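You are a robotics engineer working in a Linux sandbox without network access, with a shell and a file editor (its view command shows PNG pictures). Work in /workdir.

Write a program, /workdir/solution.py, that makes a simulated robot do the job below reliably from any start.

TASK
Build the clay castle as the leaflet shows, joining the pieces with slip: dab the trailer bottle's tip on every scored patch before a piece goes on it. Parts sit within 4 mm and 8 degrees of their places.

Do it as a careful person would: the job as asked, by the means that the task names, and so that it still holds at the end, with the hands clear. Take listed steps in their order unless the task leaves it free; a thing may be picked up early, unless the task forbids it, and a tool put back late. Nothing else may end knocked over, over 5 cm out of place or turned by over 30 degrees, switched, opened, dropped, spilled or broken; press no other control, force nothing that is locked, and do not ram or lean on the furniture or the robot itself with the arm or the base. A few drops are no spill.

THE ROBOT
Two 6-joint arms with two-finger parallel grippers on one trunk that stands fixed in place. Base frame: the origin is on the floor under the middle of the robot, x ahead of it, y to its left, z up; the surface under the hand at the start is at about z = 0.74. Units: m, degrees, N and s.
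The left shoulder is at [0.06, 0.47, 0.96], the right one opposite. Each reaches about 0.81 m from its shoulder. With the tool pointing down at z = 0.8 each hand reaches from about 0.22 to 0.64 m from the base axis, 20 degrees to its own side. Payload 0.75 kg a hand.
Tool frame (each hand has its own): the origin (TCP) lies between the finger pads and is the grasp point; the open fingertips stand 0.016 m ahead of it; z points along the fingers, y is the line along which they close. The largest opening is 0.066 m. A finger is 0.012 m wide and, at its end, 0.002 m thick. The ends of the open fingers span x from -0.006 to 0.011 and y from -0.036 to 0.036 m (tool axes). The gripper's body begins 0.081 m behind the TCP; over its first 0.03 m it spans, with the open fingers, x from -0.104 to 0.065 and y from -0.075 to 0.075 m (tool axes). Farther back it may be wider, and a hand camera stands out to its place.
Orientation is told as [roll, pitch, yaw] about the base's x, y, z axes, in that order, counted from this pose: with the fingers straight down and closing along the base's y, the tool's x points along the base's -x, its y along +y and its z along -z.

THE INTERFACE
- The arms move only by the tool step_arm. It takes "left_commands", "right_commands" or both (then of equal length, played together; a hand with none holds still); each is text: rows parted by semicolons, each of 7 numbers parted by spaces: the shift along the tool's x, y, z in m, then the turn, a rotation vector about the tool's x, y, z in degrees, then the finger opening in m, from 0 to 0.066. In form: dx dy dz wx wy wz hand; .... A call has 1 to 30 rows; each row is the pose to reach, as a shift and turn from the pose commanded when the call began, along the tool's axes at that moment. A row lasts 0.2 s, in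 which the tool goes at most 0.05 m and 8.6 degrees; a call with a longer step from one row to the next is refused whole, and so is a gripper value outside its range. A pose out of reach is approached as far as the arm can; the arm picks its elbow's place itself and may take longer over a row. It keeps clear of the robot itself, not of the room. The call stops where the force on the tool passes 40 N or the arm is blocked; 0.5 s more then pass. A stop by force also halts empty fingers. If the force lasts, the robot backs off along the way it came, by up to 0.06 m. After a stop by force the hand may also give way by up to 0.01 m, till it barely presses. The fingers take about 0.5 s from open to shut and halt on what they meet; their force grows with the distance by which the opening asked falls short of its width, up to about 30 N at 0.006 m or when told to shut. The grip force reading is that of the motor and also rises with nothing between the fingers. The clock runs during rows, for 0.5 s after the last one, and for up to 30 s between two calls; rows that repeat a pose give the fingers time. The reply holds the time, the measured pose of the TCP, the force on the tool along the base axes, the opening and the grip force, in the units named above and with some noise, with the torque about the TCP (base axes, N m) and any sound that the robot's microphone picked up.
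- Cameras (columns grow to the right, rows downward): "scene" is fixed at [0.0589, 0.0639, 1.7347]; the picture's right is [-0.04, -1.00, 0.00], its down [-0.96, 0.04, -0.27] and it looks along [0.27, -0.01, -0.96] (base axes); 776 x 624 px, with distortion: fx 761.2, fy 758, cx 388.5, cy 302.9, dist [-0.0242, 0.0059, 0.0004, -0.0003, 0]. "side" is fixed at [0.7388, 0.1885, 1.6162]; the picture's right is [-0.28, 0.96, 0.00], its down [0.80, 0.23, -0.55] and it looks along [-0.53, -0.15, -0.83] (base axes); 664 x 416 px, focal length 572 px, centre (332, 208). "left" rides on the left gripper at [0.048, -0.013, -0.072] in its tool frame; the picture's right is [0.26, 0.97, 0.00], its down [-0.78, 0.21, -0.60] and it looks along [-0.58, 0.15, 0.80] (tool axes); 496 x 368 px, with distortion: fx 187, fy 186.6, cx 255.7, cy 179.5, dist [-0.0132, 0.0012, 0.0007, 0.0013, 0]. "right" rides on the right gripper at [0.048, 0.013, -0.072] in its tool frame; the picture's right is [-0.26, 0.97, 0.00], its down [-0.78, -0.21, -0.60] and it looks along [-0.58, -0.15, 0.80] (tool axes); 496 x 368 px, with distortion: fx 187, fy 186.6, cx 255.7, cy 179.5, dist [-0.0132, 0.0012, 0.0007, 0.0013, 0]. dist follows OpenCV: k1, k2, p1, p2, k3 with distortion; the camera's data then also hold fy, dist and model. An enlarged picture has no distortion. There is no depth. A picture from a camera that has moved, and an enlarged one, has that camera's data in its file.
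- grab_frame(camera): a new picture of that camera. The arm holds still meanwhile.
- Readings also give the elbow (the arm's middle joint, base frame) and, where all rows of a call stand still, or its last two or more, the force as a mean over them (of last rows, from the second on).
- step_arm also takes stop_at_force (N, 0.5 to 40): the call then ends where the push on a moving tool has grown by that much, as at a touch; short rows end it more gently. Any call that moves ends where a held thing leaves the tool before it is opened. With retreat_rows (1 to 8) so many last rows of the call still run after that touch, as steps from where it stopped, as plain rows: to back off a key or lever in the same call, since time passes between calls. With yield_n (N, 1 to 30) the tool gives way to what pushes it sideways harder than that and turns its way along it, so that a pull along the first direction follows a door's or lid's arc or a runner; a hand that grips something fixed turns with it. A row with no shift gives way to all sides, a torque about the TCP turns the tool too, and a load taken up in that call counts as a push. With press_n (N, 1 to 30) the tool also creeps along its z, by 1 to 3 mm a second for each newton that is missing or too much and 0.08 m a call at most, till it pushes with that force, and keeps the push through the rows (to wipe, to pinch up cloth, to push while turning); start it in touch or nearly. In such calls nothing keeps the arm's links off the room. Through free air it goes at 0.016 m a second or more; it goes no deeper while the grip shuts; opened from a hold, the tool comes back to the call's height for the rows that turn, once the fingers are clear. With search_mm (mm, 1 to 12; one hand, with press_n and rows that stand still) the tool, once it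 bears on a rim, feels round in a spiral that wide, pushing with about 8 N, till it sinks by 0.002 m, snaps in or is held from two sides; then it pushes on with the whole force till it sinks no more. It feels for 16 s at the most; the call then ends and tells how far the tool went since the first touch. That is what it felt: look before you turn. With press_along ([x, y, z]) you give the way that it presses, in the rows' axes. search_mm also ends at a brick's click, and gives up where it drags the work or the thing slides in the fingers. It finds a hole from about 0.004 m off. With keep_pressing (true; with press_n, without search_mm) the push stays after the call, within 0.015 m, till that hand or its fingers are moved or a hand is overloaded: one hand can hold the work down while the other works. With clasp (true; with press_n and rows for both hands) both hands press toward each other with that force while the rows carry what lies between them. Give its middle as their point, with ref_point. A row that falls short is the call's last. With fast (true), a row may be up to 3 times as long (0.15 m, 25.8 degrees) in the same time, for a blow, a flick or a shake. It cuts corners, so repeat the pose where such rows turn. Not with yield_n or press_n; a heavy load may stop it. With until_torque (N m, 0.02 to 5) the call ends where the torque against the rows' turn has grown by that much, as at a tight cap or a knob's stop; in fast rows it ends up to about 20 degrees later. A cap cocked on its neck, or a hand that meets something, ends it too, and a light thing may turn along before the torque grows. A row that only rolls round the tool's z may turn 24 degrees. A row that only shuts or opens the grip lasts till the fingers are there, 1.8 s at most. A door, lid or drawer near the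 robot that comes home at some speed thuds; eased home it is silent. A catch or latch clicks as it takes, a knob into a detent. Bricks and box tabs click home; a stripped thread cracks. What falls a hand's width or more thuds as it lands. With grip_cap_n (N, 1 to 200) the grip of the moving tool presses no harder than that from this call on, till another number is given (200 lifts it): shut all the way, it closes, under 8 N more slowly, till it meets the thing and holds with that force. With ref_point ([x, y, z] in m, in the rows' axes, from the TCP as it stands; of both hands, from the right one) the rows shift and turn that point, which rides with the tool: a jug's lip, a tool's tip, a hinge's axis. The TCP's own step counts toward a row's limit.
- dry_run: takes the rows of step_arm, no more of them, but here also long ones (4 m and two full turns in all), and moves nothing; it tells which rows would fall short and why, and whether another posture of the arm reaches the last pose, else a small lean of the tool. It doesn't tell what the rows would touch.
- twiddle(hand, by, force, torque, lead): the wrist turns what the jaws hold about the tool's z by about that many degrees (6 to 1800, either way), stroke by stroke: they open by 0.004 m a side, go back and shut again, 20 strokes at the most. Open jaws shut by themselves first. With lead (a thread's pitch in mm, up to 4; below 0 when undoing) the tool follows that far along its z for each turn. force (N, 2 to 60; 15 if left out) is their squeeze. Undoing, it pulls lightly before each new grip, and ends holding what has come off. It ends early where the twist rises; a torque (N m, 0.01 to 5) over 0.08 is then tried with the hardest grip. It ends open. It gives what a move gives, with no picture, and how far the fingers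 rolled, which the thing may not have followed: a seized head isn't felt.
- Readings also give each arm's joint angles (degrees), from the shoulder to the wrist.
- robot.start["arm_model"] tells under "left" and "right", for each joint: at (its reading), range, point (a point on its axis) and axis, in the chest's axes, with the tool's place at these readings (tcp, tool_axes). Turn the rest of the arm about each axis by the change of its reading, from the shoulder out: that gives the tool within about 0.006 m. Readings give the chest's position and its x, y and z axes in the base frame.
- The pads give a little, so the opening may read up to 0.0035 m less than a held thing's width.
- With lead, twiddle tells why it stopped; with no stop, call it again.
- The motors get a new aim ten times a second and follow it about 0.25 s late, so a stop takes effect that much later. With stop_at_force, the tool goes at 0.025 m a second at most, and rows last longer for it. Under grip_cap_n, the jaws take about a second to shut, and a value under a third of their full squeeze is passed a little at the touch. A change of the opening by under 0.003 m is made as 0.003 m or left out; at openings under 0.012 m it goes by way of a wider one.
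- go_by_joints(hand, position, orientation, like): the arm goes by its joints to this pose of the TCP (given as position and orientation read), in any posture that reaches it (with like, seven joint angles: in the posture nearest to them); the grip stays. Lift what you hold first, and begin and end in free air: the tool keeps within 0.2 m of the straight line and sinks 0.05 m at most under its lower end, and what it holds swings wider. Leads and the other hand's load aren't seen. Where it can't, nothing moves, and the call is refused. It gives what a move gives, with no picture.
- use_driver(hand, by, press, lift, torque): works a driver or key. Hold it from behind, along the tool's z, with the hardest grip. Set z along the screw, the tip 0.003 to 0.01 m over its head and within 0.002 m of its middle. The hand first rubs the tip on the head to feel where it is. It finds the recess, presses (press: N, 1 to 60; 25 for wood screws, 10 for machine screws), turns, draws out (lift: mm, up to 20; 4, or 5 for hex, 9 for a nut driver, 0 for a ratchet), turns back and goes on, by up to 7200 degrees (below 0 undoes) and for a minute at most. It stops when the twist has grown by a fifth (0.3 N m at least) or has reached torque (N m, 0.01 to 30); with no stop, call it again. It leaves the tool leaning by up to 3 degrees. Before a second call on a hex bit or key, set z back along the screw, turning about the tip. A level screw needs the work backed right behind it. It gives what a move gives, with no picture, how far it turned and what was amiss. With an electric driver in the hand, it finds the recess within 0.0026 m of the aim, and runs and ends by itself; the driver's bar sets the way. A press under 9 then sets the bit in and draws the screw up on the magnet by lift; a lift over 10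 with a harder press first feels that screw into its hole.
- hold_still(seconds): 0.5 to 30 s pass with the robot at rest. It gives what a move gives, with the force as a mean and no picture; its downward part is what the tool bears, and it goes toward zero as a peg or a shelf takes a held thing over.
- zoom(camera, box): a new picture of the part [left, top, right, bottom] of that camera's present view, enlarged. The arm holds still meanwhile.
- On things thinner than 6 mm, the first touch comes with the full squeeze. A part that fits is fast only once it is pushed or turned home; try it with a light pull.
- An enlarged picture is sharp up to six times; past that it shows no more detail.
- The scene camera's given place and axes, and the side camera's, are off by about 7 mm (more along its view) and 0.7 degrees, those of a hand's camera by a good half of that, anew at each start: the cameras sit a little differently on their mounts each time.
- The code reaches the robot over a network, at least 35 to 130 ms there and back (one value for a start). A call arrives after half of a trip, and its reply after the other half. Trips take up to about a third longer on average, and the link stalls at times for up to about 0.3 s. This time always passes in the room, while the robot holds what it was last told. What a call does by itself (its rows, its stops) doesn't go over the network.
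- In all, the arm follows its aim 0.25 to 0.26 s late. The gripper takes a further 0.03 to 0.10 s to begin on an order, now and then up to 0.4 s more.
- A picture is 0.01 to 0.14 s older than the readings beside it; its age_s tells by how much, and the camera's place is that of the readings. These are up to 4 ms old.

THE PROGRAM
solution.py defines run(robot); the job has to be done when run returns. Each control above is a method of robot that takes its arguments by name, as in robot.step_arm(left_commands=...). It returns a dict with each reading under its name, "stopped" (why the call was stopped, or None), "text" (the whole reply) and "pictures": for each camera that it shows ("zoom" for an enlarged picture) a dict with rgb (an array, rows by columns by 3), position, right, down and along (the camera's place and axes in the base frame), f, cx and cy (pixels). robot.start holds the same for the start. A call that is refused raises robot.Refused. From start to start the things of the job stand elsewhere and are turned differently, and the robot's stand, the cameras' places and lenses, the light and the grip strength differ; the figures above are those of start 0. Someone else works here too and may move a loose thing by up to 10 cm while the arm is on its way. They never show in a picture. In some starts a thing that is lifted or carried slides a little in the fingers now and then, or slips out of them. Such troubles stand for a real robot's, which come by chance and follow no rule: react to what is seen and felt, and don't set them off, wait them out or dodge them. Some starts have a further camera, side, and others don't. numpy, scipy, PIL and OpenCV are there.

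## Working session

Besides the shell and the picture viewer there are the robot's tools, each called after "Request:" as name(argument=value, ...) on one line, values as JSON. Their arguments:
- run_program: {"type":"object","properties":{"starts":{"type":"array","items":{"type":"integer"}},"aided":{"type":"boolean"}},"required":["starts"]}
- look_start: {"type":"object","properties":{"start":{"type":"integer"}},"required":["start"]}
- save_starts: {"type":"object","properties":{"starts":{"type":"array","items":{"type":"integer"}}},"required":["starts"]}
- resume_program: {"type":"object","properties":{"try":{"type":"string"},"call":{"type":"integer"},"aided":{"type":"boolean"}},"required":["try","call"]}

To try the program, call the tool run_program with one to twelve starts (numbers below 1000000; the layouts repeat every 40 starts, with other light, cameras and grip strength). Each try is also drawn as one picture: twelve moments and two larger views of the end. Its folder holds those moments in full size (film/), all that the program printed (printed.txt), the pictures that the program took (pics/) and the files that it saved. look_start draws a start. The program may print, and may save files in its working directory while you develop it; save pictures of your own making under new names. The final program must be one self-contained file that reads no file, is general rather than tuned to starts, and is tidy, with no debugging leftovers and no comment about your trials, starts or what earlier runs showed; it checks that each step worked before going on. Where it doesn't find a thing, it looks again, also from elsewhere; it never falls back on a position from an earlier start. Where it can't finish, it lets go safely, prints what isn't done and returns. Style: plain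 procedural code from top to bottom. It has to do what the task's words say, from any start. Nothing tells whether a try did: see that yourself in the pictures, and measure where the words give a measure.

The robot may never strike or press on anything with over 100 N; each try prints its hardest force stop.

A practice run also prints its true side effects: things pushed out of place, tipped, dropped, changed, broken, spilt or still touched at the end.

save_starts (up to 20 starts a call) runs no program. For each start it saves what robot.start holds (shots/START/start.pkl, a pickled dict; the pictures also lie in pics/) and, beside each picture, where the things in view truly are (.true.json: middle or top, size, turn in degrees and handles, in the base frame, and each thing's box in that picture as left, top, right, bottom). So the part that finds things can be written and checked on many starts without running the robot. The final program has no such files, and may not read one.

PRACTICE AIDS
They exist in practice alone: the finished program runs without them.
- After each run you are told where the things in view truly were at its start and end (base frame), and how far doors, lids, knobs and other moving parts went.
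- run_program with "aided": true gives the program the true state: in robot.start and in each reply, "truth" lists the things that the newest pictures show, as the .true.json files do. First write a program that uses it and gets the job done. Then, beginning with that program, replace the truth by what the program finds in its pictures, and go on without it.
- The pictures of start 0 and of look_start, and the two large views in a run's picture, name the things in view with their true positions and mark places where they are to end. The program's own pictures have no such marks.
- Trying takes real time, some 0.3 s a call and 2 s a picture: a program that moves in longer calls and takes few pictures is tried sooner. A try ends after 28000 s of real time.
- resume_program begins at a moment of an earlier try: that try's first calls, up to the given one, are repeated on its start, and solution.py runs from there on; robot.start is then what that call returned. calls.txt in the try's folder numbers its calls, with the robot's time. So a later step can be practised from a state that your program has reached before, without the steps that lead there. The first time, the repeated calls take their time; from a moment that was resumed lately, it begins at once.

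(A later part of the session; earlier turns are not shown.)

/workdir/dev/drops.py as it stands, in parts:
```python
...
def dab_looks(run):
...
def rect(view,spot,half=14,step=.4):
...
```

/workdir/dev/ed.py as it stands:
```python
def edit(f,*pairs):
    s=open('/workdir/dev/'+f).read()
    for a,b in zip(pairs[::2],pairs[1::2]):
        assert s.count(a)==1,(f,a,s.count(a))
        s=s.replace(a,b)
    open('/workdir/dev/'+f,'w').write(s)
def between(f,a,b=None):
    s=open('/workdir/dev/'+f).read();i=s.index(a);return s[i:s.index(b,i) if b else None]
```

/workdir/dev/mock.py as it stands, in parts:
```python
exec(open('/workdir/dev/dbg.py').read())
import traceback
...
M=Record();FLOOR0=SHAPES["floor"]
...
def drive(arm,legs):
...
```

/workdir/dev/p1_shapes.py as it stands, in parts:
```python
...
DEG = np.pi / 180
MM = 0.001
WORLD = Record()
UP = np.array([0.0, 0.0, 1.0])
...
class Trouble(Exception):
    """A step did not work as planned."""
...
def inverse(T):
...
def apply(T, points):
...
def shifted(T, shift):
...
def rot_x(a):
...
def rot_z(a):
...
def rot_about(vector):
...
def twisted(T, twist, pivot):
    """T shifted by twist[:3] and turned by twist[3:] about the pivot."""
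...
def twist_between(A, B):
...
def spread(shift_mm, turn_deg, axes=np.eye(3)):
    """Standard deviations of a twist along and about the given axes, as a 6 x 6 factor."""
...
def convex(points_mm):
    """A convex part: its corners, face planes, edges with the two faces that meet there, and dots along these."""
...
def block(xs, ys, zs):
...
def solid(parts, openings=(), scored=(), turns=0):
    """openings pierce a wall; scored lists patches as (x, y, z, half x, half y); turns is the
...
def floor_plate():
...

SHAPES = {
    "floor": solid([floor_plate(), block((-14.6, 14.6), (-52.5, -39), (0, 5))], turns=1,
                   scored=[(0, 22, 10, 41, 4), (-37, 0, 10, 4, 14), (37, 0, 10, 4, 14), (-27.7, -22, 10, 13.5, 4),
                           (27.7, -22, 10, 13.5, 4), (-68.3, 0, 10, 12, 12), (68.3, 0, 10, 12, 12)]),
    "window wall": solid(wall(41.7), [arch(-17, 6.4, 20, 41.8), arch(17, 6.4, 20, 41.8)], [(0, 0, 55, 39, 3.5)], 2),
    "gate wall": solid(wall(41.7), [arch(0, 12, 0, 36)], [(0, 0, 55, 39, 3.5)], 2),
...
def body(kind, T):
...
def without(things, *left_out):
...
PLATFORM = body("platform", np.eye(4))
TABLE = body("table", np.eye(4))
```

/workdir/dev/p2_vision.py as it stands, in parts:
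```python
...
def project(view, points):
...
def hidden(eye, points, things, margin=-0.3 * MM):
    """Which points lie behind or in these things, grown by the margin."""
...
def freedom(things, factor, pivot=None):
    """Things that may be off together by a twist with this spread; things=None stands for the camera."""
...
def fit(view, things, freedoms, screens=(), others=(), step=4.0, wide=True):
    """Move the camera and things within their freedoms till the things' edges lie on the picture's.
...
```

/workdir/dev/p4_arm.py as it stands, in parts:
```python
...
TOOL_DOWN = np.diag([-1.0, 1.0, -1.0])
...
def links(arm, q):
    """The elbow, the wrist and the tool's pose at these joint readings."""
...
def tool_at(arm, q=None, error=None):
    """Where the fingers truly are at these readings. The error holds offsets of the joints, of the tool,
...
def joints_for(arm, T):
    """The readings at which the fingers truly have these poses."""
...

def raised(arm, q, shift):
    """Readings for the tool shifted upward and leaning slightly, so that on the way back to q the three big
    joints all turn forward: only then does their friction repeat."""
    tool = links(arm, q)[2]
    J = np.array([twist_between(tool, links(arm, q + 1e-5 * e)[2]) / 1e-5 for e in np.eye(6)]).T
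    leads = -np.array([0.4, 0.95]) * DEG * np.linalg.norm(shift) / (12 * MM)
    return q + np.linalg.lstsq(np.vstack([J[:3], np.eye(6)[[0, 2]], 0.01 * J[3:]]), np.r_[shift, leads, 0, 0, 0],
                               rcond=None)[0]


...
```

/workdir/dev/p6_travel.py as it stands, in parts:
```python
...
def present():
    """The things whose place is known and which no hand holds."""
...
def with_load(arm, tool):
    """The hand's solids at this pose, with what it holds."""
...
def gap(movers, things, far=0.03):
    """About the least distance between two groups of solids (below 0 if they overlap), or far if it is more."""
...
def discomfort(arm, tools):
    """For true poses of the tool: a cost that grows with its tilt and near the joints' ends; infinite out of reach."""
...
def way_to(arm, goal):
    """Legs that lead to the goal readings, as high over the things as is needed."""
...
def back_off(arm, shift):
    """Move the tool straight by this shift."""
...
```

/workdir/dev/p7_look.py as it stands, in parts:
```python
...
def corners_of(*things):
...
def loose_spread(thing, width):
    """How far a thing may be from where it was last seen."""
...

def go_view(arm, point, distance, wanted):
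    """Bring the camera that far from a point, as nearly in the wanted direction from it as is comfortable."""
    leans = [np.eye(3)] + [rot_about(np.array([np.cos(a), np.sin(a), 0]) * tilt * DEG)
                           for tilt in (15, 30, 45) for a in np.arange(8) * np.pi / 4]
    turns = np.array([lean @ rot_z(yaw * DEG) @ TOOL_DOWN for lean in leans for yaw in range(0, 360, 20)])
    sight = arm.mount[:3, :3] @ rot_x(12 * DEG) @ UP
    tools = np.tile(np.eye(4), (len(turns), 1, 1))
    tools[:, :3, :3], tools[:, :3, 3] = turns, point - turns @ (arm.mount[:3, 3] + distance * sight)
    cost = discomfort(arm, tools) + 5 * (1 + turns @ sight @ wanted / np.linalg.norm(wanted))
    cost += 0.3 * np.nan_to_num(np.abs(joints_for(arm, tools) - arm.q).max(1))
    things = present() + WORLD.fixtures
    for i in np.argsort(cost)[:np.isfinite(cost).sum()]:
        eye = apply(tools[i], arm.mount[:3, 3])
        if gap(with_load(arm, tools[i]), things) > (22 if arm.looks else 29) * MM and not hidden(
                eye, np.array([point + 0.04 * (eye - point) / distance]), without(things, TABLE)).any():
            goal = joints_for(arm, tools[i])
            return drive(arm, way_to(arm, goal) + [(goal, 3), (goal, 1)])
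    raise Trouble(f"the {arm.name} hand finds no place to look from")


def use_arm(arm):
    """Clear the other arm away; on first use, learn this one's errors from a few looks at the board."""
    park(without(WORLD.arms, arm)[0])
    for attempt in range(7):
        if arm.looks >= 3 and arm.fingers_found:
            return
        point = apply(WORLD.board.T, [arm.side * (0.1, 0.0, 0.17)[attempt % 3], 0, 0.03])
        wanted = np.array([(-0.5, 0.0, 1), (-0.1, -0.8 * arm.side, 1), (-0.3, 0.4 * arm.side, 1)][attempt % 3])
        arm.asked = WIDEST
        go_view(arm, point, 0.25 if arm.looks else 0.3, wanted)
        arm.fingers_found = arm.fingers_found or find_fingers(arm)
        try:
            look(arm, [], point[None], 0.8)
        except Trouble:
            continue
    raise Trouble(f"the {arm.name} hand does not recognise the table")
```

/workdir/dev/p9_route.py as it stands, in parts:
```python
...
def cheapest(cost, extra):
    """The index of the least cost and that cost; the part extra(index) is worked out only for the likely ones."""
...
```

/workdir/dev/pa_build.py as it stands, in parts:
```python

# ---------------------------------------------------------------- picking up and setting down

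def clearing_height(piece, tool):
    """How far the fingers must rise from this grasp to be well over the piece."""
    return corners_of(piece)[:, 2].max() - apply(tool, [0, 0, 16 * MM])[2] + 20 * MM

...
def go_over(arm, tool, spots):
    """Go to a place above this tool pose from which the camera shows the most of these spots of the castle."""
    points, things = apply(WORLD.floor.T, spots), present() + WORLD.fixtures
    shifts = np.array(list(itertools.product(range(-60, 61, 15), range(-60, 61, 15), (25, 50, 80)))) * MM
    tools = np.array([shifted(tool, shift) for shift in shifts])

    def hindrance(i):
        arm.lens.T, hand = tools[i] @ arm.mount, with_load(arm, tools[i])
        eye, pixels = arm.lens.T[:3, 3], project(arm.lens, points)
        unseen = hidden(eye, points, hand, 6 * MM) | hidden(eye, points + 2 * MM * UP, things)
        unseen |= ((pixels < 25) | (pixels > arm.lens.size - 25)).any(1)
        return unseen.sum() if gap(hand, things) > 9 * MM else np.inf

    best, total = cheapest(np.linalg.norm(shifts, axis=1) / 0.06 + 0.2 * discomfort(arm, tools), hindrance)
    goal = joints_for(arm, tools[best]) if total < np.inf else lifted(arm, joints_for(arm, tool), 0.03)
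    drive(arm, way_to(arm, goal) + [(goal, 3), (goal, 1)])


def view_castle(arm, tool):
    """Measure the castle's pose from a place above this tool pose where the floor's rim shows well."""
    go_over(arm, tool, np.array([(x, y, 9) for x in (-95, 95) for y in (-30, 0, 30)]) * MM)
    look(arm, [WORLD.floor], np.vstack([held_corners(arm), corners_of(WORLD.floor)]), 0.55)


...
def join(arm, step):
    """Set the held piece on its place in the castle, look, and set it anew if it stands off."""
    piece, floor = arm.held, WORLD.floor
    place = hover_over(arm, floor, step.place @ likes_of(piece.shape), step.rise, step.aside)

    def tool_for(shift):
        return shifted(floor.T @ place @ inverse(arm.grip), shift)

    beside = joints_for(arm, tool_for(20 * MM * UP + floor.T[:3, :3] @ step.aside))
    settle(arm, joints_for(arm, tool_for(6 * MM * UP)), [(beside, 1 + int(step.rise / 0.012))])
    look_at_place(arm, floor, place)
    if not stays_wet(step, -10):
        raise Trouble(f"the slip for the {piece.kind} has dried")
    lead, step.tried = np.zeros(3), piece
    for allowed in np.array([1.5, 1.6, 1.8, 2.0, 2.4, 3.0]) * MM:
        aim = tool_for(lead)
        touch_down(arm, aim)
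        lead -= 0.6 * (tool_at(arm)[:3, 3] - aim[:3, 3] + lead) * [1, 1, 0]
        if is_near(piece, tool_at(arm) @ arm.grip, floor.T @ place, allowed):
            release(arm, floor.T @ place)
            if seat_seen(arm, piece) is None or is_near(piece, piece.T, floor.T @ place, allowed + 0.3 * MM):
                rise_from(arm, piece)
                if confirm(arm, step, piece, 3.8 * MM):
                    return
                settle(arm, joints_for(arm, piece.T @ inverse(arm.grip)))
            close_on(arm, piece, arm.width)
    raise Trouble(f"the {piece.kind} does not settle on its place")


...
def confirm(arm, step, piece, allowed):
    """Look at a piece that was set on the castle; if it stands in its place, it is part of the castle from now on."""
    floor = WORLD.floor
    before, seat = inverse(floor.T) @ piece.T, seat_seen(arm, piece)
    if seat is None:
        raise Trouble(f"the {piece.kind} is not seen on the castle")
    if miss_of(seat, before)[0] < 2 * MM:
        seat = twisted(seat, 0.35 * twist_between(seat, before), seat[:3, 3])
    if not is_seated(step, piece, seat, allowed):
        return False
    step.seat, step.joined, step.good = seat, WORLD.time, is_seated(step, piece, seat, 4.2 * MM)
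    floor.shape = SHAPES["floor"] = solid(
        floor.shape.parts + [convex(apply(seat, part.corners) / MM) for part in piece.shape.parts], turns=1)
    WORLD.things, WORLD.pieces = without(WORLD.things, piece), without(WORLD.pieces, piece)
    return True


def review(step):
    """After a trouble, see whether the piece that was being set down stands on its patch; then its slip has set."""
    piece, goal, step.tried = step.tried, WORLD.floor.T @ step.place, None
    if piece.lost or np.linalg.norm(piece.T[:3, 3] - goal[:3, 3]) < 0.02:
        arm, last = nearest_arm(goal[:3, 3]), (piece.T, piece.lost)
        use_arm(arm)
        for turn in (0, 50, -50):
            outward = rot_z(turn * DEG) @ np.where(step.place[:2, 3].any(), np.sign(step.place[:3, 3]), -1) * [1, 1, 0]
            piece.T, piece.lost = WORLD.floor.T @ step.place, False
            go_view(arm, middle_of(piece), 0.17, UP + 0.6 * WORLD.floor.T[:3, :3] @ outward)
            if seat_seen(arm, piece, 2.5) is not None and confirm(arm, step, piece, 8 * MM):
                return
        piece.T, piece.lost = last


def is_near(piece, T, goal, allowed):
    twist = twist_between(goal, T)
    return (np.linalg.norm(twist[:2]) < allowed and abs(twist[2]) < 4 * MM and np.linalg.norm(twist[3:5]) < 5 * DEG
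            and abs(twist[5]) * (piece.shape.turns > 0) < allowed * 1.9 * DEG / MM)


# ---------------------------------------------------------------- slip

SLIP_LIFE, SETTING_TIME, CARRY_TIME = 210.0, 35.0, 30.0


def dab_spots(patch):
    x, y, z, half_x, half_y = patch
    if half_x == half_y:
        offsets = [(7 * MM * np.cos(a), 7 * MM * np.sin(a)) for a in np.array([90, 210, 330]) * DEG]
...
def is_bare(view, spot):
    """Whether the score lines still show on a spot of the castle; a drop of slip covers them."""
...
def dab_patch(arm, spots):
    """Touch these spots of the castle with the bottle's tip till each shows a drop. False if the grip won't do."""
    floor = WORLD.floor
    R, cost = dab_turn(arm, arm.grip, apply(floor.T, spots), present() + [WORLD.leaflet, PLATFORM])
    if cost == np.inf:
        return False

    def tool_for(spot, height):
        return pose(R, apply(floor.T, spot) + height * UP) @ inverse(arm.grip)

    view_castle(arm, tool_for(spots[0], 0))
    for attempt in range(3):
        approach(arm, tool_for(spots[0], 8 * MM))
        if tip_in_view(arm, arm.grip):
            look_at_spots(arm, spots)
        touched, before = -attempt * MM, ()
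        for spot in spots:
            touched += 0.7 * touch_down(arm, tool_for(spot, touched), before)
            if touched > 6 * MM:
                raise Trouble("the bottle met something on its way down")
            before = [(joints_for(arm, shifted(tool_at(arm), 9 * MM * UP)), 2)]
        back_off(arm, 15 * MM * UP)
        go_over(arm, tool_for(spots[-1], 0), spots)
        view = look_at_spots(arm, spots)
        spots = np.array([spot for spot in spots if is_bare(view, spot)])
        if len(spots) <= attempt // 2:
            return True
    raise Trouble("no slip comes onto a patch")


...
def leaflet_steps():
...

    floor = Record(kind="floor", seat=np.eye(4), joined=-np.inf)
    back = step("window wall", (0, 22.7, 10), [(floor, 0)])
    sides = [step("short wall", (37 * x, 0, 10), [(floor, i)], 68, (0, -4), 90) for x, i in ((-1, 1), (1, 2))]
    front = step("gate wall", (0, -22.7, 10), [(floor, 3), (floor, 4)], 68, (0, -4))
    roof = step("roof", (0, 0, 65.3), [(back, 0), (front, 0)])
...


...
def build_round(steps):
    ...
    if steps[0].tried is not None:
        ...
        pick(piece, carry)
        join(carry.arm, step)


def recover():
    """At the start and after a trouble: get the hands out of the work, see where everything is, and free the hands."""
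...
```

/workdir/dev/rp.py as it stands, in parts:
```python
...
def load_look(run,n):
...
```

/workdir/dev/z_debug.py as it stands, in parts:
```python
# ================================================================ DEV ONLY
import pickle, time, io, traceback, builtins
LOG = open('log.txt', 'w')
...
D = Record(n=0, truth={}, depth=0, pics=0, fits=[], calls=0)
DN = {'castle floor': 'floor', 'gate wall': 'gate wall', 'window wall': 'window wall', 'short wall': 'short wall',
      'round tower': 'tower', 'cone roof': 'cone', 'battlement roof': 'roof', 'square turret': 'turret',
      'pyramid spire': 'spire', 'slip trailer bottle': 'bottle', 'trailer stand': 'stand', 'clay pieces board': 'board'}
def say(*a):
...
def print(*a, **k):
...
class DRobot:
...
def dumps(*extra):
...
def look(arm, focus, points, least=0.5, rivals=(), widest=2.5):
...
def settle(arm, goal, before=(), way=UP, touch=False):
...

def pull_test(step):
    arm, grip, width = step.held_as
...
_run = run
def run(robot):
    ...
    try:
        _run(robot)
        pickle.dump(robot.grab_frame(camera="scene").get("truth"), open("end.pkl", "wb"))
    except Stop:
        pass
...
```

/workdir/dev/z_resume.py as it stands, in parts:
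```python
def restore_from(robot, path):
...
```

```bash
cd /workdir; cat dev/p8_locate.py dev/p9_route.py
```

```text
# ---------------------------------------------------------------- finding the things

IN_STAND = pose(None, (0, 0, 12 * MM))


def board_grid(xs, ys, zs):
    return apply(WORLD.board.T, np.array(list(itertools.product(xs, ys, zs))))


def plan_of(picture, tiles):
    centre = WORLD.board.T[:2, 3]
    plan = plan_view(picture.T[:3, 3], centre - [0.2, 0.42], centre + [0.32, 0.56], FINE)
    paint(plan, picture)
    whole = plan.rgb.copy()
    for tile in tiles:
        paint(plan, tile, whole)
    return plan


def scene_plan():
    """A plan of the table from enlarged scene pictures, set right by the board's outline."""
    for arm in WORLD.arms:
        park(arm)
    picture = view_of(WORLD.robot.grab_frame(camera="scene")["pictures"]["scene"])
    first = WORLD.leaflet is None
    if first:
        WORLD.board = find_board(picture)
    board = WORLD.board
    area = board_grid(np.arange(-0.5, 0.381, 0.02), np.arange(-0.14, 0.201, 0.02), [0.02])
    plan = plan_of(picture, [view_of(WORLD.robot.zoom(camera="scene", box=box)["pictures"]["zoom"])
                             for box in tile_boxes(picture, area)])
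    for share in (1, 0.5):
        match = fit(plan, [board], [freedom(None, share * spread([2, 2, 10], [0.6, 0.6, 0.5]), middle_of(board))],
                    [PLATFORM], step=5)
    if match < 0.3:
        raise Trouble("the board is not seen")
    if first:
        leaflet = WORLD.leaflet = body("leaflet", board.T @ pose(None, (0.025, 0.1535, 0)))
        fit(cropped(plan, middle_of(leaflet), 0.35, 1.5 * MM), [leaflet],
            [freedom([leaflet], spread([6, 15, 0], [0, 0, 1.5]), leaflet.T[:3, 3].copy())])
        WORLD.fixtures += [board, leaflet]
    return plan


def hand_plan(arm, along):
    """A plan of one part of the board from a hand's camera."""
    use_arm(arm)
    point = apply(WORLD.board.T, [along, 0.02, 0.01])
    go_view(arm, point, 0.28, UP)
    return plan_of(look(arm, [], point[None], 0.8), [])


def outline_kind(thing):
    return "window wall" if thing.kind in LONG_WALLS else thing.kind


def take_over(thing, found, survey):
    """A lost thing is this one that was found."""
    T = found.T
    if thing is WORLD.floor and thing.shape.height > 0.02:
        T = max(T, T @ pose(rot_z(np.pi)), key=lambda A: A[:3, 0] @ thing.T[:3, 0])
    thing.T, thing.lost, thing.rivals = T, False, found.rivals
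    thing.sure = thing.flat = found.flat and off_board(WORLD.board, middle_of(thing)) < -0.012 and (
        tilt_of(T) < 5 * DEG or thing.kind == "turret")
    if among(thing, WORLD.pieces):
        give_variants(thing)
        if thing.flat:
            weigh(survey.fine, thing, survey.things)
    elif thing is not WORLD.bottle:
        thing.sure = thing.flat = True


def locate(plan, check):
    """Search a plan for the lost things; with check, first see whether the others are still in their places."""
    survey, stand, bottle = prepare_survey(plan, WORLD.board, WORLD.leaflet), WORLD.stand, WORLD.bottle
    for thing in present():
        trial = body(thing.kind, thing.T)
        survey.things, accepted = without(present(), thing), survey.things
        judge(survey, trial, loose_spread(thing, 1.0))
        survey.things = accepted
        thing.lost = check and trial.score < 0.95 and (trial.seen > 30 or thing is not bottle)
        if not thing.lost:
            if check and thing.flat and miss_of(trial.T, thing.T)[0] > 4 * MM:
                thing.T = trial.T
            accept(survey, thing)
    bottle.lost = bottle.lost or (stand.lost and among(bottle, present()))
    lost = [t for t in without(WORLD.things, bottle) if t.lost]
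    kinds = ["bottle in stand" if t is stand and bottle.lost else outline_kind(t) for t in lost]
    for found in detect(survey, kinds) if lost else ():
        take_over(next(t for t, kind in zip(lost, kinds) if t.lost and kind == found.kind), found, survey)
    if stand.lost:
        grid = project(survey.coarse, board_grid(np.arange(-0.36, 0.4, 0.05), np.arange(-0.1, 0.16, 0.05), [0.04]))
        for found in detect(survey, ["stand"], [(pixel, 1.0) for pixel in grid]):
            take_over(stand, found, survey)
    if bottle.lost and not stand.lost:
        home = body("bottle", stand.T @ IN_STAND)
        survey.things = [t for t in survey.things if "stand" not in t.kind] + [stand]
        judge(survey, home, spread([1, 1, 2], [2, 2, 0]))
        elsewhere = detect(survey, ["bottle"]) if home.match < 0.5 else []
        if elsewhere:
            take_over(bottle, elsewhere[0], survey)
        elif home.match > 0.3:
            bottle.T, bottle.lost, bottle.flat, bottle.sure = stand.T @ IN_STAND, False, False, True
    tell_long_walls_apart()


def find_things():
    """Look over the table with the scene camera, and with the hands for what that does not show."""
    locate(scene_plan(), True)
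    left, right = WORLD.arms
    for arm, along in ((left, -0.2), (left, -0.38), (right, 0.0), (right, 0.24)):
        if any(t.lost for t in WORLD.things) and arm.held is None and not WORLD.floor.lost:
            locate(hand_plan(arm, along), False)
    for thing in WORLD.things:
        thing.missed = False


def bottle_is_home():
    return np.linalg.norm((inverse(WORLD.stand.T @ IN_STAND) @ WORLD.bottle.T)[:3, 3]) < 15 * MM


def aligned(T, piece):
    """Of the poses that have the same outline as T, the one turned least from the piece's."""
    turns = [v.turn for v in piece.variants] or [np.eye(4)]
    return max((T @ turn @ like for turn in turns for like in likes_of(piece.shape)),
               key=lambda A: np.trace(A[:3, :3].T @ piece.T[:3, :3]))


def telling_side(piece, sides_seen):
    """The direction from which a look would tell most about a piece."""
    faces = [(piece.T @ v.turn)[:3, 2] for v in piece.variants if v.odds > piece.variants[0].odds - 2.01]
    if "wall" in piece.kind:
        faces = [piece.T[:3, 1], -piece.T[:3, 1]]
    home = shoulder_of(nearest_arm(middle_of(piece))) - middle_of(piece)
    sides = [np.array([0.7 * np.cos(a), 0.7 * np.sin(a), 0.71]) for a in np.arange(16) * np.pi / 8]
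    return max(sides, key=lambda side: sum(np.clip(face @ side, 0, 0.6) for face in faces) * (not piece.known)
               + 0.5 * home @ side - 2 * sum(max(side @ seen - 0.55, 0) for seen in sides_seen))


def refute(piece):
    piece.lost = True
    WORLD.refuted.append((outline_kind(piece), middle_of(piece)))


def inspect(piece):
    """Look at a piece from several sides till two looks agree on its pose and it is clear which way up it is."""
    arm = nearest_arm(middle_of(piece))
    sides_seen, last = [], None
    while not (piece.sure and (piece.known or not piece.variants)):
        if len(sides_seen) == (3 if last is None else 6):
            if piece.sure:
                piece.known = True
                return
            refute(piece)
            raise Trouble(f"the {piece.kind} is not where it seemed to lie")
        use_arm(arm)
        arm.asked = WIDEST
        sides_seen.append(telling_side(piece, sides_seen))
        go_view(arm, middle_of(piece), 0.14 + piece.shape.radius, sides_seen[-1])
        try:
            look(arm, [piece], corners_of(piece), 0.45,
                 [] if piece.sure else [piece.T] + [aligned(T, piece) for T in piece.rivals])
        except Trouble:
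            if piece.sure:
                refute(piece)
                raise
            continue
        if last is not None and not piece.sure:
            last = aligned(last, piece)
            turned = rot_vector(last[:3, :3].T @ piece.T[:3, :3]) * [1, 1, piece.shape.turns > 0]
            piece.sure = (np.linalg.norm(apply(last, piece.shape.middle) - middle_of(piece)) < 6 * MM
                          and np.linalg.norm(turned) < 6 * DEG)
        last = piece.T


# ---------------------------------------------------------------- grasps, and routes by way of the board

# For each kind: the axis along which the fingers close, x and z of the spot that they pinch, how far their
# tips go past it (all in mm), and a cost.
PINCHES = {
    "window wall": [(1, 0, 44, 7, 0), (2, 0, 0, 7, 1)],
    "gate wall": [(1, 0, 46, 7, 0), (2, 22, 0, 7, 1)],
    "short wall": [(1, 0, 49.5, 7, 0), (1, 9, 49.5, 5, 1.5), (1, -9, 49.5, 5, 1.5), (1, 0, 10, 7, 1),
                   (0, 0, 42, 7, 0.2), (0, 0, 28, 7, 0.4), (0, 0, 13, 7, 1)],
    "roof": [(1, 0, 4.5, 7, 0)],
    "turret": [(1, 0, 14, 7, 0), (2, 0, 0, 7, 0.2), (1, 0, 14, -2, 0.5), (2, 0, 0, -2, 0.7)],
    "spire": [(1, 0, 5, 7, 0)],
    "tower": [(1, 0, 52, 7, 0), (1, 0, 36, 7, 0.3), (1, 0, 18, 7, 1.5)],
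    "cone": [(1, 0, 5, 7, 0)],
    "bottle": [(1, 0, 112, 7, 0), (1, 0, 96, 7, 0.2), (1, 0, 82, 7, 0.5)],
}
PADS = np.array([2.65, 0, 11]) * MM
CARRY_COST = 3.0


def grasps_of(kind):
    """Tool poses in the thing's frame, with the fingertips inside its outline; their widths and costs."""
    shape, found = SHAPES[kind], []
    low, high = shape.parts[0].corners.min(0), shape.parts[0].corners.max(0)
    for (axis, x, z, past, cost), sign, angle in itertools.product(PINCHES[kind], (1, -1), range(0, 360, 10)):
        closing = sign * np.eye(3)[axis]
        along = rot_about(closing * angle * DEG) @ np.eye(3)[(axis + 1) % 3]
        across = np.cross(closing, along)
        spot = np.where(closing, (low + high) / 2, np.array([x, 0, z]) * MM)
        room = np.where(along > 0, high - spot, spot - low) - 1.6 * MM - 5 * MM * np.abs(across)
        advance = min([past * MM] + [r / abs(a) for r, a in zip(room, along) if abs(a) > 0.1])
        T = pose(np.c_[across, closing, along], spot + (advance - 16 * MM) * along - PADS[0] * across)
        if (sign > 0 or axis == 2) and advance > -2.5 * MM and gap([body("palm", T)], [body(kind, np.eye(4))]) > 0:
            found.append((T, (high - low)[axis], cost + max(across[2], 0) + (7 * MM - advance) / (15 * MM)))
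    return Record(**dict(zip(("T", "width", "cost"), map(np.array, zip(*found)))))


def way_out(tool):
    """The most upward direction that keeps the open fingers on both sides of a thing."""
    way = UP - tool[2, 1] * tool[:3, 1]
    return way / np.linalg.norm(way)


def corridor(tool, opening, others, rise):
    return min(gap(hand_solids(shifted(tool, h * way_out(tool)), opening), others, 14 * MM)
               for h in np.linspace(0, rise, int(rise / 0.02) + 2))


def crowding(tool, width, others, rise):
    """A cost that grows as the open hand, on its way down, comes near other things or the ground."""
    opening = min(width + 12 * MM, WIDEST)
    near = corridor(tool, opening, others, rise)
    low = gap(hand_solids(tool, opening), [TABLE, WORLD.board], 1 * MM)
    if near < -2 * MM or low < -2.5 * MM:
        return np.inf
    return 3 * (1 - near / (14 * MM)) ** 2 + 4 * max(1.5 - near / MM, 0) + (1 - low / MM) / 2


def roomy_opening(tool, width, others):
    """The opening that leaves most room on both sides of each finger."""
    def room(opening):
        low = gap(hand_solids(tool, opening), [TABLE, WORLD.board], 1 * MM)
        return min(corridor(tool, opening, others, 0.02), (opening - width) / 2) + 2 * low

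    return max((min(width + extra * MM, WIDEST) for extra in (9, 13, 18, 24)), key=room)


def hand_costs(arm, tools, rise):
    """The discomfort of many tool poses and of those above them; infinite where the palm would meet the board."""
    cost = np.full(tools.shape[:-2], np.inf)
    chosen = (tools[..., 2, 2] < -0.45) & (np.abs(tools[..., 2, 1]) < 0.65)
    some = tools[chosen]
    clear = (some[:, 2, :3] @ SHAPES["palm"].corners.T).min(1) + some[:, 2, 3] - BOARD_Z
    low = discomfort(arm, some) + 6 * some[:, 2, 1] ** 2
    low += np.where(clear < -3 * MM, np.inf, np.maximum(1 - clear / (15 * MM), 0))
    some[:, 2, 3] += np.broadcast_to(rise, cost.shape)[chosen] + 12 * MM
    cost[chosen] = np.maximum(low, discomfort(arm, some))
    return cost


def cheapest(cost, extra):
    """The index of the least cost and that cost; the part extra(index) is worked out only for the likely ones."""
    checked = np.zeros(len(cost), bool)
    while cost.min(initial=np.inf) < np.inf and not checked[cost.argmin()]:
        i = cost.argmin()
        cost[i], checked[i] = cost[i] + extra(i), True
    return (cost.argmin(), cost.min()) if len(cost) else (0, np.inf)


def free_places(piece, others, lying):
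    """Poses in which a piece could rest on free parts of the board, with a cost for each."""
    board, shape, cell, corner = WORLD.board, piece.shape, 2 * MM, np.array([-0.4, -0.2])
    taken = np.zeros((200, 400), np.uint8)
    for thing in others:
        for part in thing.shape.parts:
            outline = ((apply(inverse(board.T) @ thing.T, part.corners)[:, :2] - corner) / cell).astype(np.int32)
            cv2.fillConvexPoly(taken, cv2.convexHull(outline), 1)
            cv2.polylines(taken, [cv2.convexHull(outline)], True, 1, 1 + 12 * among(thing, [WORLD.floor, WORLD.stand]))
    room = cv2.distanceTransform(1 - taken, cv2.DIST_L2, 5) * cell
    spots = np.array(list(itertools.product(np.arange(-0.3, 0.301, 0.01), np.arange(-0.1, 0.101, 0.01))))
    zones = np.floor(spots[:, 0] / 0.0751) * 2 + (spots[:, 1] > 0)
    poses, costs = [], []
    for R in [np.eye(3)] + (lying_faces(piece.kind) if lying else []):
        upright = R[2, 2] > 0.9
        for yaw in np.arange(0, 360 / (shape.turns or 360), 15) if upright else np.arange(0, 360, 30):
            turn = rot_z(yaw * DEG) @ R
            dots = (shape.parts[0].dots - shape.middle) @ turn.T
            foot = spots[:, None] + dots[:, :2]
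            column, row = ((foot - corner) / cell).astype(int).transpose(2, 0, 1)
            inland = (board.shape.corners.max(0)[:2] - np.abs(foot)).min((1, 2))
            spare = np.minimum(room[row, column].min(1), 4 * (inland - 4 * MM))
            for zone in np.unique(zones):
                i = np.argmax(np.where(zones == zone, spare, -1))
                if spare[i] > 12 * MM:
                    middle = np.r_[spots[i], BOARD_Z - TABLE_Z - ((shape.corners - shape.middle) @ turn[2]).min()]
                    poses.append(board.T @ pose(turn, middle - turn @ shape.middle))
                    costs.append(2 * max(1 - spare[i] / 0.05, 0) + 0.7 * (not upright))
    return np.array(poses).reshape(-1, 4, 4), np.array(costs)


def cheapest_chain(least):
    """least[state, arm, grasp] is the cost of holding so in state 0 (start), 1 (goal) or on the board.
    Gives the total and the carries as (from, to, arm, grasp)."""
    to_go, from_place = [least[1]], []
    for _ in range(3 if len(least) > 2 else 0):
        from_place.append((least[2:] + to_go[-1]).min((1, 2)) + CARRY_COST)
        to_go.append((least[2:] + from_place[-1][:, None, None]).min(0))
    totals = [(least[0] + cost).min() for cost in to_go]
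    state, carries = 0, []
    for remaining in range(int(np.argmin(totals)), -1, -1):
        arm, grasp = np.unravel_index(np.argmin(least[state] + to_go[remaining]), least.shape[1:])
        target = 2 + np.argmin(least[2:, arm, grasp] + from_place[remaining - 1]) if remaining else 1
        carries.append((state, target, arm, grasp))
        state = target
    return min(totals), carries


def askew(tools, angle):
    """Tool poses turned about the upright line through their pads: the closing fingers then turn the thing."""
    turned = pose(rot_z(angle)) @ tools
    turned[..., :3, 3] = tools[..., :3, 3] + (tools[..., :3, :3] - turned[..., :3, :3]) @ PADS
    return turned


def chain_through(piece, goals, goal_costs, places, place_costs, rise, others):
    """The first carry of the cheapest chain from where the piece is, by way of these places, to one of the goals."""
    grasps, likes = grasps_of(piece.kind), likes_of(piece.shape)
    skews = np.array([0] if piece.flat and not piece.shape.turns else [0, -14, 14, -27, 27]) * DEG
    poses = np.concatenate([[piece.T] * len(skews), goals, places])
    tools = (poses[:, None] @ likes)[:, :, None] @ grasps.T
    tools[:len(skews)] = [askew(tools[0], skew) for skew in skews]
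    states = np.r_[[0] * len(skews), [1] * len(goals), 2 + np.arange(len(places))]
    extras = np.r_[np.abs(skews) / (6 * DEG), goal_costs, np.asarray(place_costs) / 2]
    spans = np.r_[0.032 * np.abs(np.sin(skews)), np.zeros(len(poses) - len(skews))]
    tools = tools.reshape(-1, len(grasps.T), 4, 4)
    states, extras, spans = (np.repeat(a, len(likes)) for a in (states.astype(int), extras, spans))
    rises, first = np.where(states == 1, rise, 0.04), np.searchsorted(states, np.arange(states[-1] + 2))
    cost = np.stack([hand_costs(arm, tools, rises[:, None]) + grasps.cost / 2 + extras[:, None]
                     for arm in WORLD.arms], 1)
    least, checked = np.minimum.reduceat(cost, first[:-1]), set()

    def best_in(state, arm, grasp):
        return first[state] + cost[first[state]:first[state + 1], arm, grasp].argmin()

    for _ in range(1500):
        total, carries = cheapest_chain(least)
        if total == np.inf:
            break
        holds = {(best_in(state, arm, grasp), grasp) for *ends, arm, grasp in carries for state in ends} - checked
        if not holds:
            _, end, arm, grasp = carries[0]
            start = best_in(0, arm, grasp)
            return Record(arm=WORLD.arms[arm], grasp=inverse(piece.T) @ tools[start, grasp], width=grasps.width[grasp],
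                          span=grasps.width[grasp] + spans[start], cost=total, last=end == 1,
                          place=poses[best_in(end, arm, grasp) // len(likes)])
        for i, grasp in holds:
            cost[i, :, grasp] += crowding(tools[i, grasp], grasps.width[grasp] + spans[i], others, rises[i])
            least[states[i], :, grasp] = cost[first[states[i]]:first[states[i] + 1], :, grasp].min(0)
        checked |= holds
    return None


def route(piece, goals, goal_costs, rise, near):
    """The first carry of the cheapest way to one of the goals, past the near things: straight there, or by new
    grasps on the board. None if there is no way."""
    others = near + [WORLD.leaflet, PLATFORM]
    carry = chain_through(piece, goals, goal_costs, np.zeros((0, 4, 4)), [], rise, others)
    if piece is not WORLD.bottle and (carry is None or carry.cost > CARRY_COST + 1.5):
        places, costs = free_places(piece, near, tilt_of(piece.T) > 40 * DEG)
        carry = chain_through(piece, goals, goal_costs, places, costs, rise, others) or carry
    return carry


def best_place(arm, poses, rise, extras=0.0):
    """The index of the pose that the held thing can best be set down in."""
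    others = present() + [WORLD.leaflet, PLATFORM]
    tools = poses @ inverse(arm.grip)
    cost = hand_costs(arm, tools, rise) + extras + 0.15 * np.nan_to_num(np.abs(joints_for(arm, tools) - arm.q).max(1))
    best, total = cheapest(cost, lambda i: crowding(tools[i], arm.width, others, rise))
    if total == np.inf:
        raise Trouble(f"the {arm.held.kind} cannot be set down there as it is held")
    return best
```

```bash
cd /workdir; cp -r dev dev_bak_3; grep -n '"floor"\|scored' dev/p[23]*.py dev/mock.py | cut -c1-170; cat > /tmp/e.py <<'EOF'
import sys; sys.path.insert(0,'/workdir/dev')
from ed import *
edit('p4_arm.py', between('p4_arm.py','def raised','    leads ='), '''def raised(arm, q, shift):
    """Readings for the tool, or the foot of what it holds, shifted upward and leaning slightly, so that on the way
    back to q the three big joints all turn forward: only then does their friction repeat."""
    foot = np.eye(4) if arm.held is None else arm.grip
    now = links(arm, q)[2] @ foot
    J = np.array([twist_between(now, links(arm, q + 1e-5 * e)[2] @ foot) / 1e-5 for e in np.eye(6)]).T
''')
edit('p7_look.py', between('p7_look.py','def go_view','def use_arm'), '''def unseen_from(arm, tool, points, things):
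    """How many of these points the camera would not show from this pose of the tool."""
    arm.lens.T = tool @ arm.mount
    eye, pixels = arm.lens.T[:3, 3], project(arm.lens, points)
    unseen = hidden(eye, points, with_load(arm, tool), 6 * MM) | hidden(eye, points + 2 * MM * UP, things)
    return (unseen | ((pixels < 25) | (pixels > arm.lens.size - 25)).any(1)).sum()


def go_view(arm, point, distance, wanted, marks=np.zeros((0, 3))):
    """Bring the camera that far from a point, as nearly in the wanted direction from it as is comfortable,
    and with the marks in view."""
    leans = [np.eye(3)] + [rot_about(np.array([np.cos(a), np.sin(a), 0]) * tilt * DEG)
                           for tilt in (15, 30, 45) for a in np.arange(8) * np.pi / 4]
    turns = np.array([lean @ rot_z(yaw * DEG) @ TOOL_DOWN for lean in leans for yaw in range(0, 360, 20)])
    sight = arm.mount[:3, :3] @ rot_x((20 if len(marks) else 12) * DEG) @ UP
    tools = np.tile(np.eye(4), (len(turns), 1, 1))
    tools[:, :3, :3], tools[:, :3, 3] = turns, point - turns @ (arm.mount[:3, 3] + distance * sight)
    cost = discomfort(arm, tools) + 5 * (1 + turns @ sight @ wanted / np.linalg.norm(wanted))
    cost += 0.3 * np.nan_to_num(np.abs(joints_for(arm, tools) - arm.q).max(1))
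    things = present() + WORLD.fixtures

    def hindrance(i):
        eye = apply(tools[i], arm.mount[:3, 3])
        if gap(with_load(arm, tools[i]), things) < (22 if arm.looks else 29) * MM or hidden(
                eye, np.array([point + 0.04 * (eye - point) / distance]), without(things, TABLE)).any():
            return np.inf
        return 0.7 * unseen_from(arm, tools[i], marks, things)

    best, total = cheapest(cost, hindrance)
    if total == np.inf:
        raise Trouble(f"the {arm.name} hand finds no place to look from")
    goal = joints_for(arm, tools[best])
    drive(arm, way_to(arm, goal) + [(goal, 3), (goal, 1)])


''')
edit('p1_shapes.py','''    "floor": solid([floor_plate(), block((-14.6, 14.6), (-52.5, -39), (0, 5))], turns=1,
                   scored=[(0, 22, 10, 41, 4), (-37, 0, 10, 4, 14), (37, 0, 10, 4, 14), (-27.7, -22, 10, 13.5, 4),
                           (27.7, -22, 10, 13.5, 4), (-68.3, 0, 10, 12, 12), (68.3, 0, 10, 12, 12)]),
''','''    "floor": BARE_FLOOR,
    "bare floor": BARE_FLOOR,
''','''SHAPES = {
''','''BARE_FLOOR = solid([floor_plate(), block((-14.6, 14.6), (-52.5, -39), (0, 5))], turns=1,
                   scored=[(0, 22, 10, 41, 4), (-37, 0, 10, 4, 14), (37, 0, 10, 4, 14), (-27.7, -22, 10, 13.5, 4),
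                           (27.7, -22, 10, 13.5, 4), (-68.3, 0, 10, 12, 12), (68.3, 0, 10, 12, 12)])
SHAPES = {
''')
edit('pa_build.py', between('pa_build.py','    def hindrance(i):\n        arm.lens.T, hand','    best, total = cheapest(np.linalg.norm(shifts'), '''    def hindrance(i):
        return unseen_from(arm, tools[i], points, things) if gap(with_load(arm, tools[i]), things) > 9 * MM else np.inf

''',
'''    go_over(arm, tool, np.array([(x, y, 9) for x in (-95, 95) for y in (-30, 0, 30)]) * MM)
''','''    go_over(arm, tool, FLOOR_ENDS)
''',
'''# ---------------------------------------------------------------- picking up and setting down
''','''# ---------------------------------------------------------------- picking up and setting down

FLOOR_ENDS = np.array([(x, y, 9) for x in (-95, 95) for y in (-30, 0, 30)]) * MM

''',
'''np.array([1.5, 1.6, 1.8, 2.0, 2.4, 3.0]) * MM''','''np.array([1.0, 1.0, 1.1, 1.3, 1.5, 1.8, 2.2, 2.8]) * MM''',
'''is_near(piece, piece.T, floor.T @ place, allowed + 0.3 * MM)''','''is_near(piece, piece.T, floor.T @ place, allowed + 0.7 * MM)''',
'''allowed * 1.9 * DEG / MM)''','''1.5 * DEG + allowed * 1.2 * DEG / MM)''',
between('pa_build.py','''    floor.shape = SHAPES["floor"] = solid(''','def review'),'''    WORLD.things, WORLD.pieces = without(WORLD.things, piece), without(WORLD.pieces, piece)
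    shape_castle()
    return True


def joined_steps():
    return [step for step in itertools.chain(*WORLD.rounds) if step.joined]


def shape_castle():
    """The floor's solid takes in the pieces that are joined to it."""
    parts = [convex(apply(step.seat, part.corners) / MM)
             for step in joined_steps() for part in SHAPES[step.kind].parts]
    WORLD.floor.shape = SHAPES["floor"] = solid(BARE_FLOOR.parts + parts, turns=1)


def measure_castle(arm, side):
    """Look at the whole castle from one side, and measure each piece's seat anew against the floor's rim."""
    floor, steps = WORLD.floor, joined_steps()
    top = apply(floor.T, [0, 0, 0.5 * floor.shape.height])
    go_view(arm, top, 0.15 + 0.5 * floor.shape.height, UP + 0.4 * side * floor.T[:3, 1], apply(floor.T, FLOOR_ENDS))
    view = look(arm, [floor], corners_of(floor), 0.4)
    plate, pieces = body("bare floor", floor.T), [body(step.kind, floor.T @ step.seat) for step in steps]
    freedoms = [freedom([piece], loose_spread(piece, 0.7)) for piece in pieces]
    fit(view, [plate] + pieces, [freedom(None, spread(2, 0.25), top)] + freedoms, [PLATFORM, WORLD.leaflet],
        without(present(), floor), 3, False)
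    for step, piece in zip(steps, pieces):
        change = twist_between(step.seat, inverse(floor.T) @ piece.T)
        step.seat = twisted(step.seat, 0.6 * change * (min(plate.firm, piece.match) > 0.45), step.seat[:3, 3])
    shape_castle()


''',
'''        join(carry.arm, step)
''','''        join(carry.arm, step)
        for side in (-1, 1):
            measure_castle(carry.arm, side)
''','(0, 22.7, 10)','(0, 22.5, 10)','(0, -22.7, 10)','(0, -22.5, 10)',
between('pa_build.py','        touched, before = -attempt * MM, ()','        back_off(arm, 15 * MM * UP)'),'''        depth, before = (1.2 + attempt) * MM, ()
        for spot in spots:
            short = settle(arm, joints_for(arm, tool_for(spot, -depth)), before, touch=True)
            if short > 8 * MM:
                raise Trouble("the bottle met something on its way down")
            depth -= 0.5 * (short - 1 * MM) * (attempt == 0)
            before = [(joints_for(arm, shifted(tool_at(arm), 9 * MM * UP)), 2)]
''')
s=open('/workdir/dev/z_debug.py').read()
s=s.replace('''        _run(robot)
''','''        _run(robot)
        open("Wend.pkl", "wb").write(dumps())
''').replace('import pickle, time,','import faulthandler\nfaulthandler.enable(open("fault.txt", "w"))\nimport pickle, time,')
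s=s.replace('''def pull_test(step):''','''_measure_castle = measure_castle


def seat_errors():
    f = [t for t in D.truth if t["name"] == "castle floor"]
    out = ""
    for st in joined_steps() if f else ():
        mine = apply(st.seat, SHAPES[st.kind].middle) / MM
        c = [(np.array(t["centre"]) - f[0]["centre"]) @ rot_z(f[0]["yaw"] * DEG) * 1000 + [0, -6.5, 0] for t in D.truth if DN.get(t["name"]) == st.kind]
        if c:
            out += " %s %.1f %.1f" % (st.kind[:3], *min((p - mine for p in c), key=lambda e: np.linalg.norm(e[:2]))[:2])
    return out


def measure_castle(arm, side):
    say("measure_castle", side)
    _measure_castle(arm, side)
    say("   seats true-mine", seat_errors())


def pull_test(step):''')
open('/workdir/dev/z_debug.py','w').write(s)
EOF
python3 /tmp/e.py; ./build.sh dev/z_debug.py; sed -n 1,200p dev/mock.py
```

```text
dev/p3_survey.py:231:            if area > 0.2 * SHAPES[kind].radius ** 2 and (how == "upright" or "stand" not in kind and kind != "floor"):
dev/mock.py:5:M=Record();FLOOR0=SHAPES["floor"]
2631 solution.py
exec(open('/workdir/dev/dbg.py').read())
import traceback
TA=json.load(open('/workdir/truth_all.json'))
MOUNT={'right':pose(Rotation.from_matrix([[-.2563,-.7753,-.5772],[.9666,-.2058,-.1528],[0,-.5971,.8022]]).as_matrix(),(.0483,.0129,-.0723))}
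M=Record();FLOOR0=SHAPES["floor"]
class Rob:
    class Refused(Exception): pass
    def hold_still(s,seconds): WORLD.time+=seconds;M.waited+=seconds;return None
def take_readings(r):
    if r is not None:
        WORLD.time=0
        for arm in WORLD.arms: arm.q=joints_of(arm,read_pose(r,arm));arm.opening=.066
def drive(arm,legs):
    if not min(joint_room(g) for g,_ in legs)>-5*DEG: raise Trouble('cannot reach '+str([(g/DEG).round() for g,_ in legs]))
    last=arm.q
    for goal,rows in legs:
        tw=twist_between(links(arm,last)[2],links(arm,goal)[2])
        rows=max(rows,int(max(np.linalg.norm(tw[:3])/0.04,np.linalg.norm(tw[3:])/(7.5*DEG),np.abs(goal-last).max()/(7.5*DEG)))+1)
        WORLD.time+=.2*rows
        if WORLD.leaflet is not None:
          for q in steps_between(arm,last,goal):
            for t in present()+[WORLD.leaflet]:
                g=gap(with_load(arm,tool_at(arm,q)),[t],.001)
                if g<-0.0032 and not(arm.held is WORLD.bottle and t is WORLD.stand): M.hits.add('%s/%s'%(t.kind,arm.held.kind if arm.held else '-'))
        last=goal
    WORLD.time+=.6;arm.q=last;arm.parked=False
def set_fingers(arm,o):
    arm.asked=float(np.clip(o,0,WIDEST));arm.opening=o if o else M.width;WORLD.time+=1.2
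def send(*a): WORLD.time+=.7
def is_bare(*a): return False
def find_fingers(arm): return True
def look(arm,focus,points,least=.5,rivals=(),widest=1):
    WORLD.time+=.8;arm.looks+=1;M.looks+=1
    for t in focus: t.known=True
def touch_down(arm,tool,before=()):
    settle(arm,joints_for(arm,tool),before,touch=True);return 0
_pick=pick
def pick(piece,c):
    M.width=c.width;M.log.append('%s:%s%s %.0f'%(c.arm.name[0],piece.kind[:3],'~'*int(c.span>c.width),tilt_of(piece.T@c.grasp@pose(TOOL_DOWN))/DEG));_pick(piece,c)
_release=release
def release(arm,place):
    M.log[-1]+='>%.0f'%(tilt_of(tool_at(arm)@pose(TOOL_DOWN))/DEG)
    if arm.held is WORLD.bottle: M.log[-1]='B%.0f/%.0f'%(np.arccos(-arm.grip[2,2])/DEG,np.linalg.norm(arm.grip[:3,3])*1000)
    _release(arm,place)
_join=join
def join(arm,step):
    M.age=max(M.age,WORLD.time+12-min(p.dabbed for p in step.patches));_join(arm,step);M.log[-1]+='*'
_route=route
def route(*a):
    t=time.time();r=_route(*a);M.route=max(M.route,time.time()-t);M.cost=max(M.cost,r.cost if r else 0);WORLD.time+=time.time()-t;return r
_bc=bottle_carry
def bottle_carry(*a):
    t=time.time();r=_bc(*a);M.route=max(M.route,time.time()-t);WORLD.time+=time.time()-t;return r
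def find_things():
    for arm in WORLD.arms: park(arm)
    if WORLD.leaflet is not None: return
    TB=truth_bodies(TA[str(M.s)],True)
    if os.path.exists('/workdir/dev/full%d.pkl'%M.s): TB=truth_bodies(pickle.load(open('/workdir/dev/full%d.pkl'%M.s,'rb')),True)
    if not any(t.kind=='stand' for t in TB):
        c=find_board(view_of(WORLD.robot.start['pictures']['scene'])).T[:3,3]+[.03,-.285,0];c[2]=BOARD_Z
        TB+=[body('stand',pose(None,c)),body('bottle',pose(None,c)@IN_STAND)]
        for t in TB[-2:]: t.tilt=0;t.c=c
    st=[t for t in TB if t.kind=='stand'][0]
    WORLD.board=([t for t in TB if t.kind=='board']+[body('board',pose(rot_z(-90*DEG),(st.c[0]-.03,st.c[1]+.285,TABLE_Z)))])[0];WORLD.leaflet=body('leaflet',WORLD.board.T@pose(None,(0.025,0.1535,0)));WORLD.fixtures+=[WORLD.board,WORLD.leaflet]
    det=[body(k,T) for k,T,fl in pickle.load(open('/tmp/det%d.pkl'%M.s,'rb'))[2]] if os.path.exists('/tmp/det%d.pkl'%M.s) else []
    for t in WORLD.things:
        c=[b for b in TB if b.kind==t.kind]
        if not c: print(M.s,'no',t.kind);continue
        b=c[0];TB=without(TB,b);T=b.T
        if b.tilt>=3:
            d=[x for x in det if x.kind==t.kind]
            R=min(d,key=lambda x:np.linalg.norm(middle_of(x)-b.c)).T[:3,:3] if d else T[:3,:3]@rot_x(b.tilt*DEG)
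            if abs(np.arccos(R[2,2])/DEG-b.tilt)>abs(180-np.arccos(R[2,2])/DEG-b.tilt): R=R@rot_x(np.pi)
            if t.kind=='turret' and abs(np.arccos(R[2,2])/DEG-b.tilt)>20: R=R@rot_x(np.pi/2)
            T=pose(R,b.c-R@t.shape.middle);T[2,3]+=max(0,TABLE_Z-((T[2,:3]@t.shape.corners.T).min()+T[2,3]))
        t.T=T;t.lost=False;t.flat=b.tilt<3;t.sure=t.flat;t.rivals=[];t.known=True
_bn=bring_near
def bring_near(piece,goal,rise,ghosts=()):
    try: return _bn(piece,goal,rise,ghosts)
    except Trouble as e:
        if 'no grasp' in str(e):
            piece.lost=False;r=WORLD.robot;WORLD.robot=None;pickle.dump((vars(WORLD),piece,goal,rise,ghosts),open('/tmp/ng%d.pkl'%M.s,'wb'));WORLD.robot=r;raise KeyError(str(e))
        raise
def mock(s):
    SHAPES['floor']=FLOOR0
    M.s=s;M.log=[];M.hits=set();M.age=M.route=M.cost=M.looks=M.waited=0;t0=time.time()
    r=Rob();r.start=pickle.load(open('/workdir/shots/%d/start.pkl'%s,'rb'))
    try: run(r)
    except KeyError as e: print(s,e)
    except Exception: traceback.print_exc()
    print('== %d: %.0fs looks %d age %.0f cpu %.0f route %.1fs cost %.1f hits %s\n   %s'%(s,WORLD.time,M.looks,M.age,time.time()-t0,M.route,M.cost,M.hits,' '.join(M.log) if len(sys.argv)>1 else len(M.log)),flush=True)
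if __name__=='__main__':
    from multiprocessing import Pool
    Pool(2).map(mock,[int(a) for a in sys.argv[1:]] or range(40),1)
```

```bash
cd /workdir; export OMP_NUM_THREADS=1; python3 - <<'EOF'
import sys; sys.path.insert(0,'/workdir/dev')
from ed import *
edit('pa_build.py',' * (attempt == 0)\n','\n')
edit('mock.py','def is_bare(*a)','def measure_castle(arm,side):\n    floor=WORLD.floor;go_view(arm,apply(floor.T,[0,0,.5*floor.shape.height]),.15+.5*floor.shape.height,UP+.4*side*floor.T[:3,1],apply(floor.T,FLOOR_ENDS));M.log.append(str(unseen_from(arm,tool_at(arm),apply(floor.T,FLOOR_ENDS),present())))\ndef is_bare(*a)')
EOF
cat > dev/x3.py <<'EOF'


def run(robot):
    robot = DRobot(robot)
    restore_from(robot, "/workdir/runs/033_start66/L023.pkl")
    arm = WORLD.arms[1]
    for step in WORLD.rounds[0] + WORLD.rounds[3][1:]:
        for patch in step.patches:
            dab_patch(arm, patch.spots)
EOF
./build.sh dev/z_debug.py dev/z_resume.py dev/x3.py
cat > dev/dropstat.py <<'EOF'
__name__='x'
exec(open('/workdir/dev/drops.py').read())
def drop_at(view,spot):
    im,bad=rect(view,spot,12);L=cv2.GaussianBlur(np.log(im.mean(2).astype(np.float32)+10),(0,0),.7)
    lines=cv2.morphologyEx(L,cv2.MORPH_BLACKHAT,np.ones((7,7),np.uint8));closed=cv2.morphologyEx(L,cv2.MORPH_CLOSE,np.ones((5,5),np.uint8))
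    y,x=np.mgrid[-13:14,-13:14];r=np.hypot(x,y)*.4
    gx,gy=cv2.Sobel(L,-1,1,0),cv2.Sobel(L,-1,0,1);S=np.zeros_like(L)
    for a in np.arange(24)*np.pi/12:
        g=np.abs(gx*np.cos(a)+gy*np.sin(a));g=g/(g+.25);M=np.float32([[1,0,-9.7*np.cos(a)],[0,1,-9.7*np.sin(a)]]);S+=cv2.warpAffine(g.astype(np.float32),M,L.shape[::-1])/24
    k=(r<3.2).astype(np.float32);S-=5*cv2.filter2D(lines,-1,k/k.sum())
    c=L.shape[0]//2;Y,X=np.mgrid[-c:c+1,-c:c+1];S[np.hypot(X,Y)*.4>6.5]=-9;S-=.0002*(X*X+Y*Y)
    j,i=np.unravel_index(S.argmax(),S.shape)
    return (np.array([i-c,j-c])*.4,S.max(),bad[np.hypot(X,Y)*.4<7].mean()),im
rows=[]
for run in sys.argv[1:]:
    r,s=run.split('_');run='%03d_start%s'%(int(r),s);row=[];E=[]
    for n in dab_looks(run):
        args,truth=load_look(run,n);view=look(*args);pts=args[2][:len(args[2])-len(SHAPES['bottle'].corners)]
        for p in pts:
            (e,q,bad),im=drop_at(view,p)
            if bad>.1 or q<.15: continue
            im=cv2.resize(im,None,fx=1.5,fy=1.5);cv2.circle(im,(45,45),2,(255,0,0),-1);cv2.circle(im,tuple((45+e/.4*1.5).astype(int).tolist()),15,(0,255,0),1);row.append(im[::-1,:,::-1]);E.append(WORLD.floor.T[:2,:2]@e)
    E=np.array(E);print(run,len(E),'world mean',E.mean(0).round(1),'sd',E.std(0).round(1),'max',np.linalg.norm(E,axis=1).max().round(1))
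    row=row[:20];rows.append(np.hstack(row+[row[0]*0]*(20-len(row))))
cv2.imwrite('/tmp/a.png',np.vstack(rows))
EOF
```

```text
2658 solution.py
```

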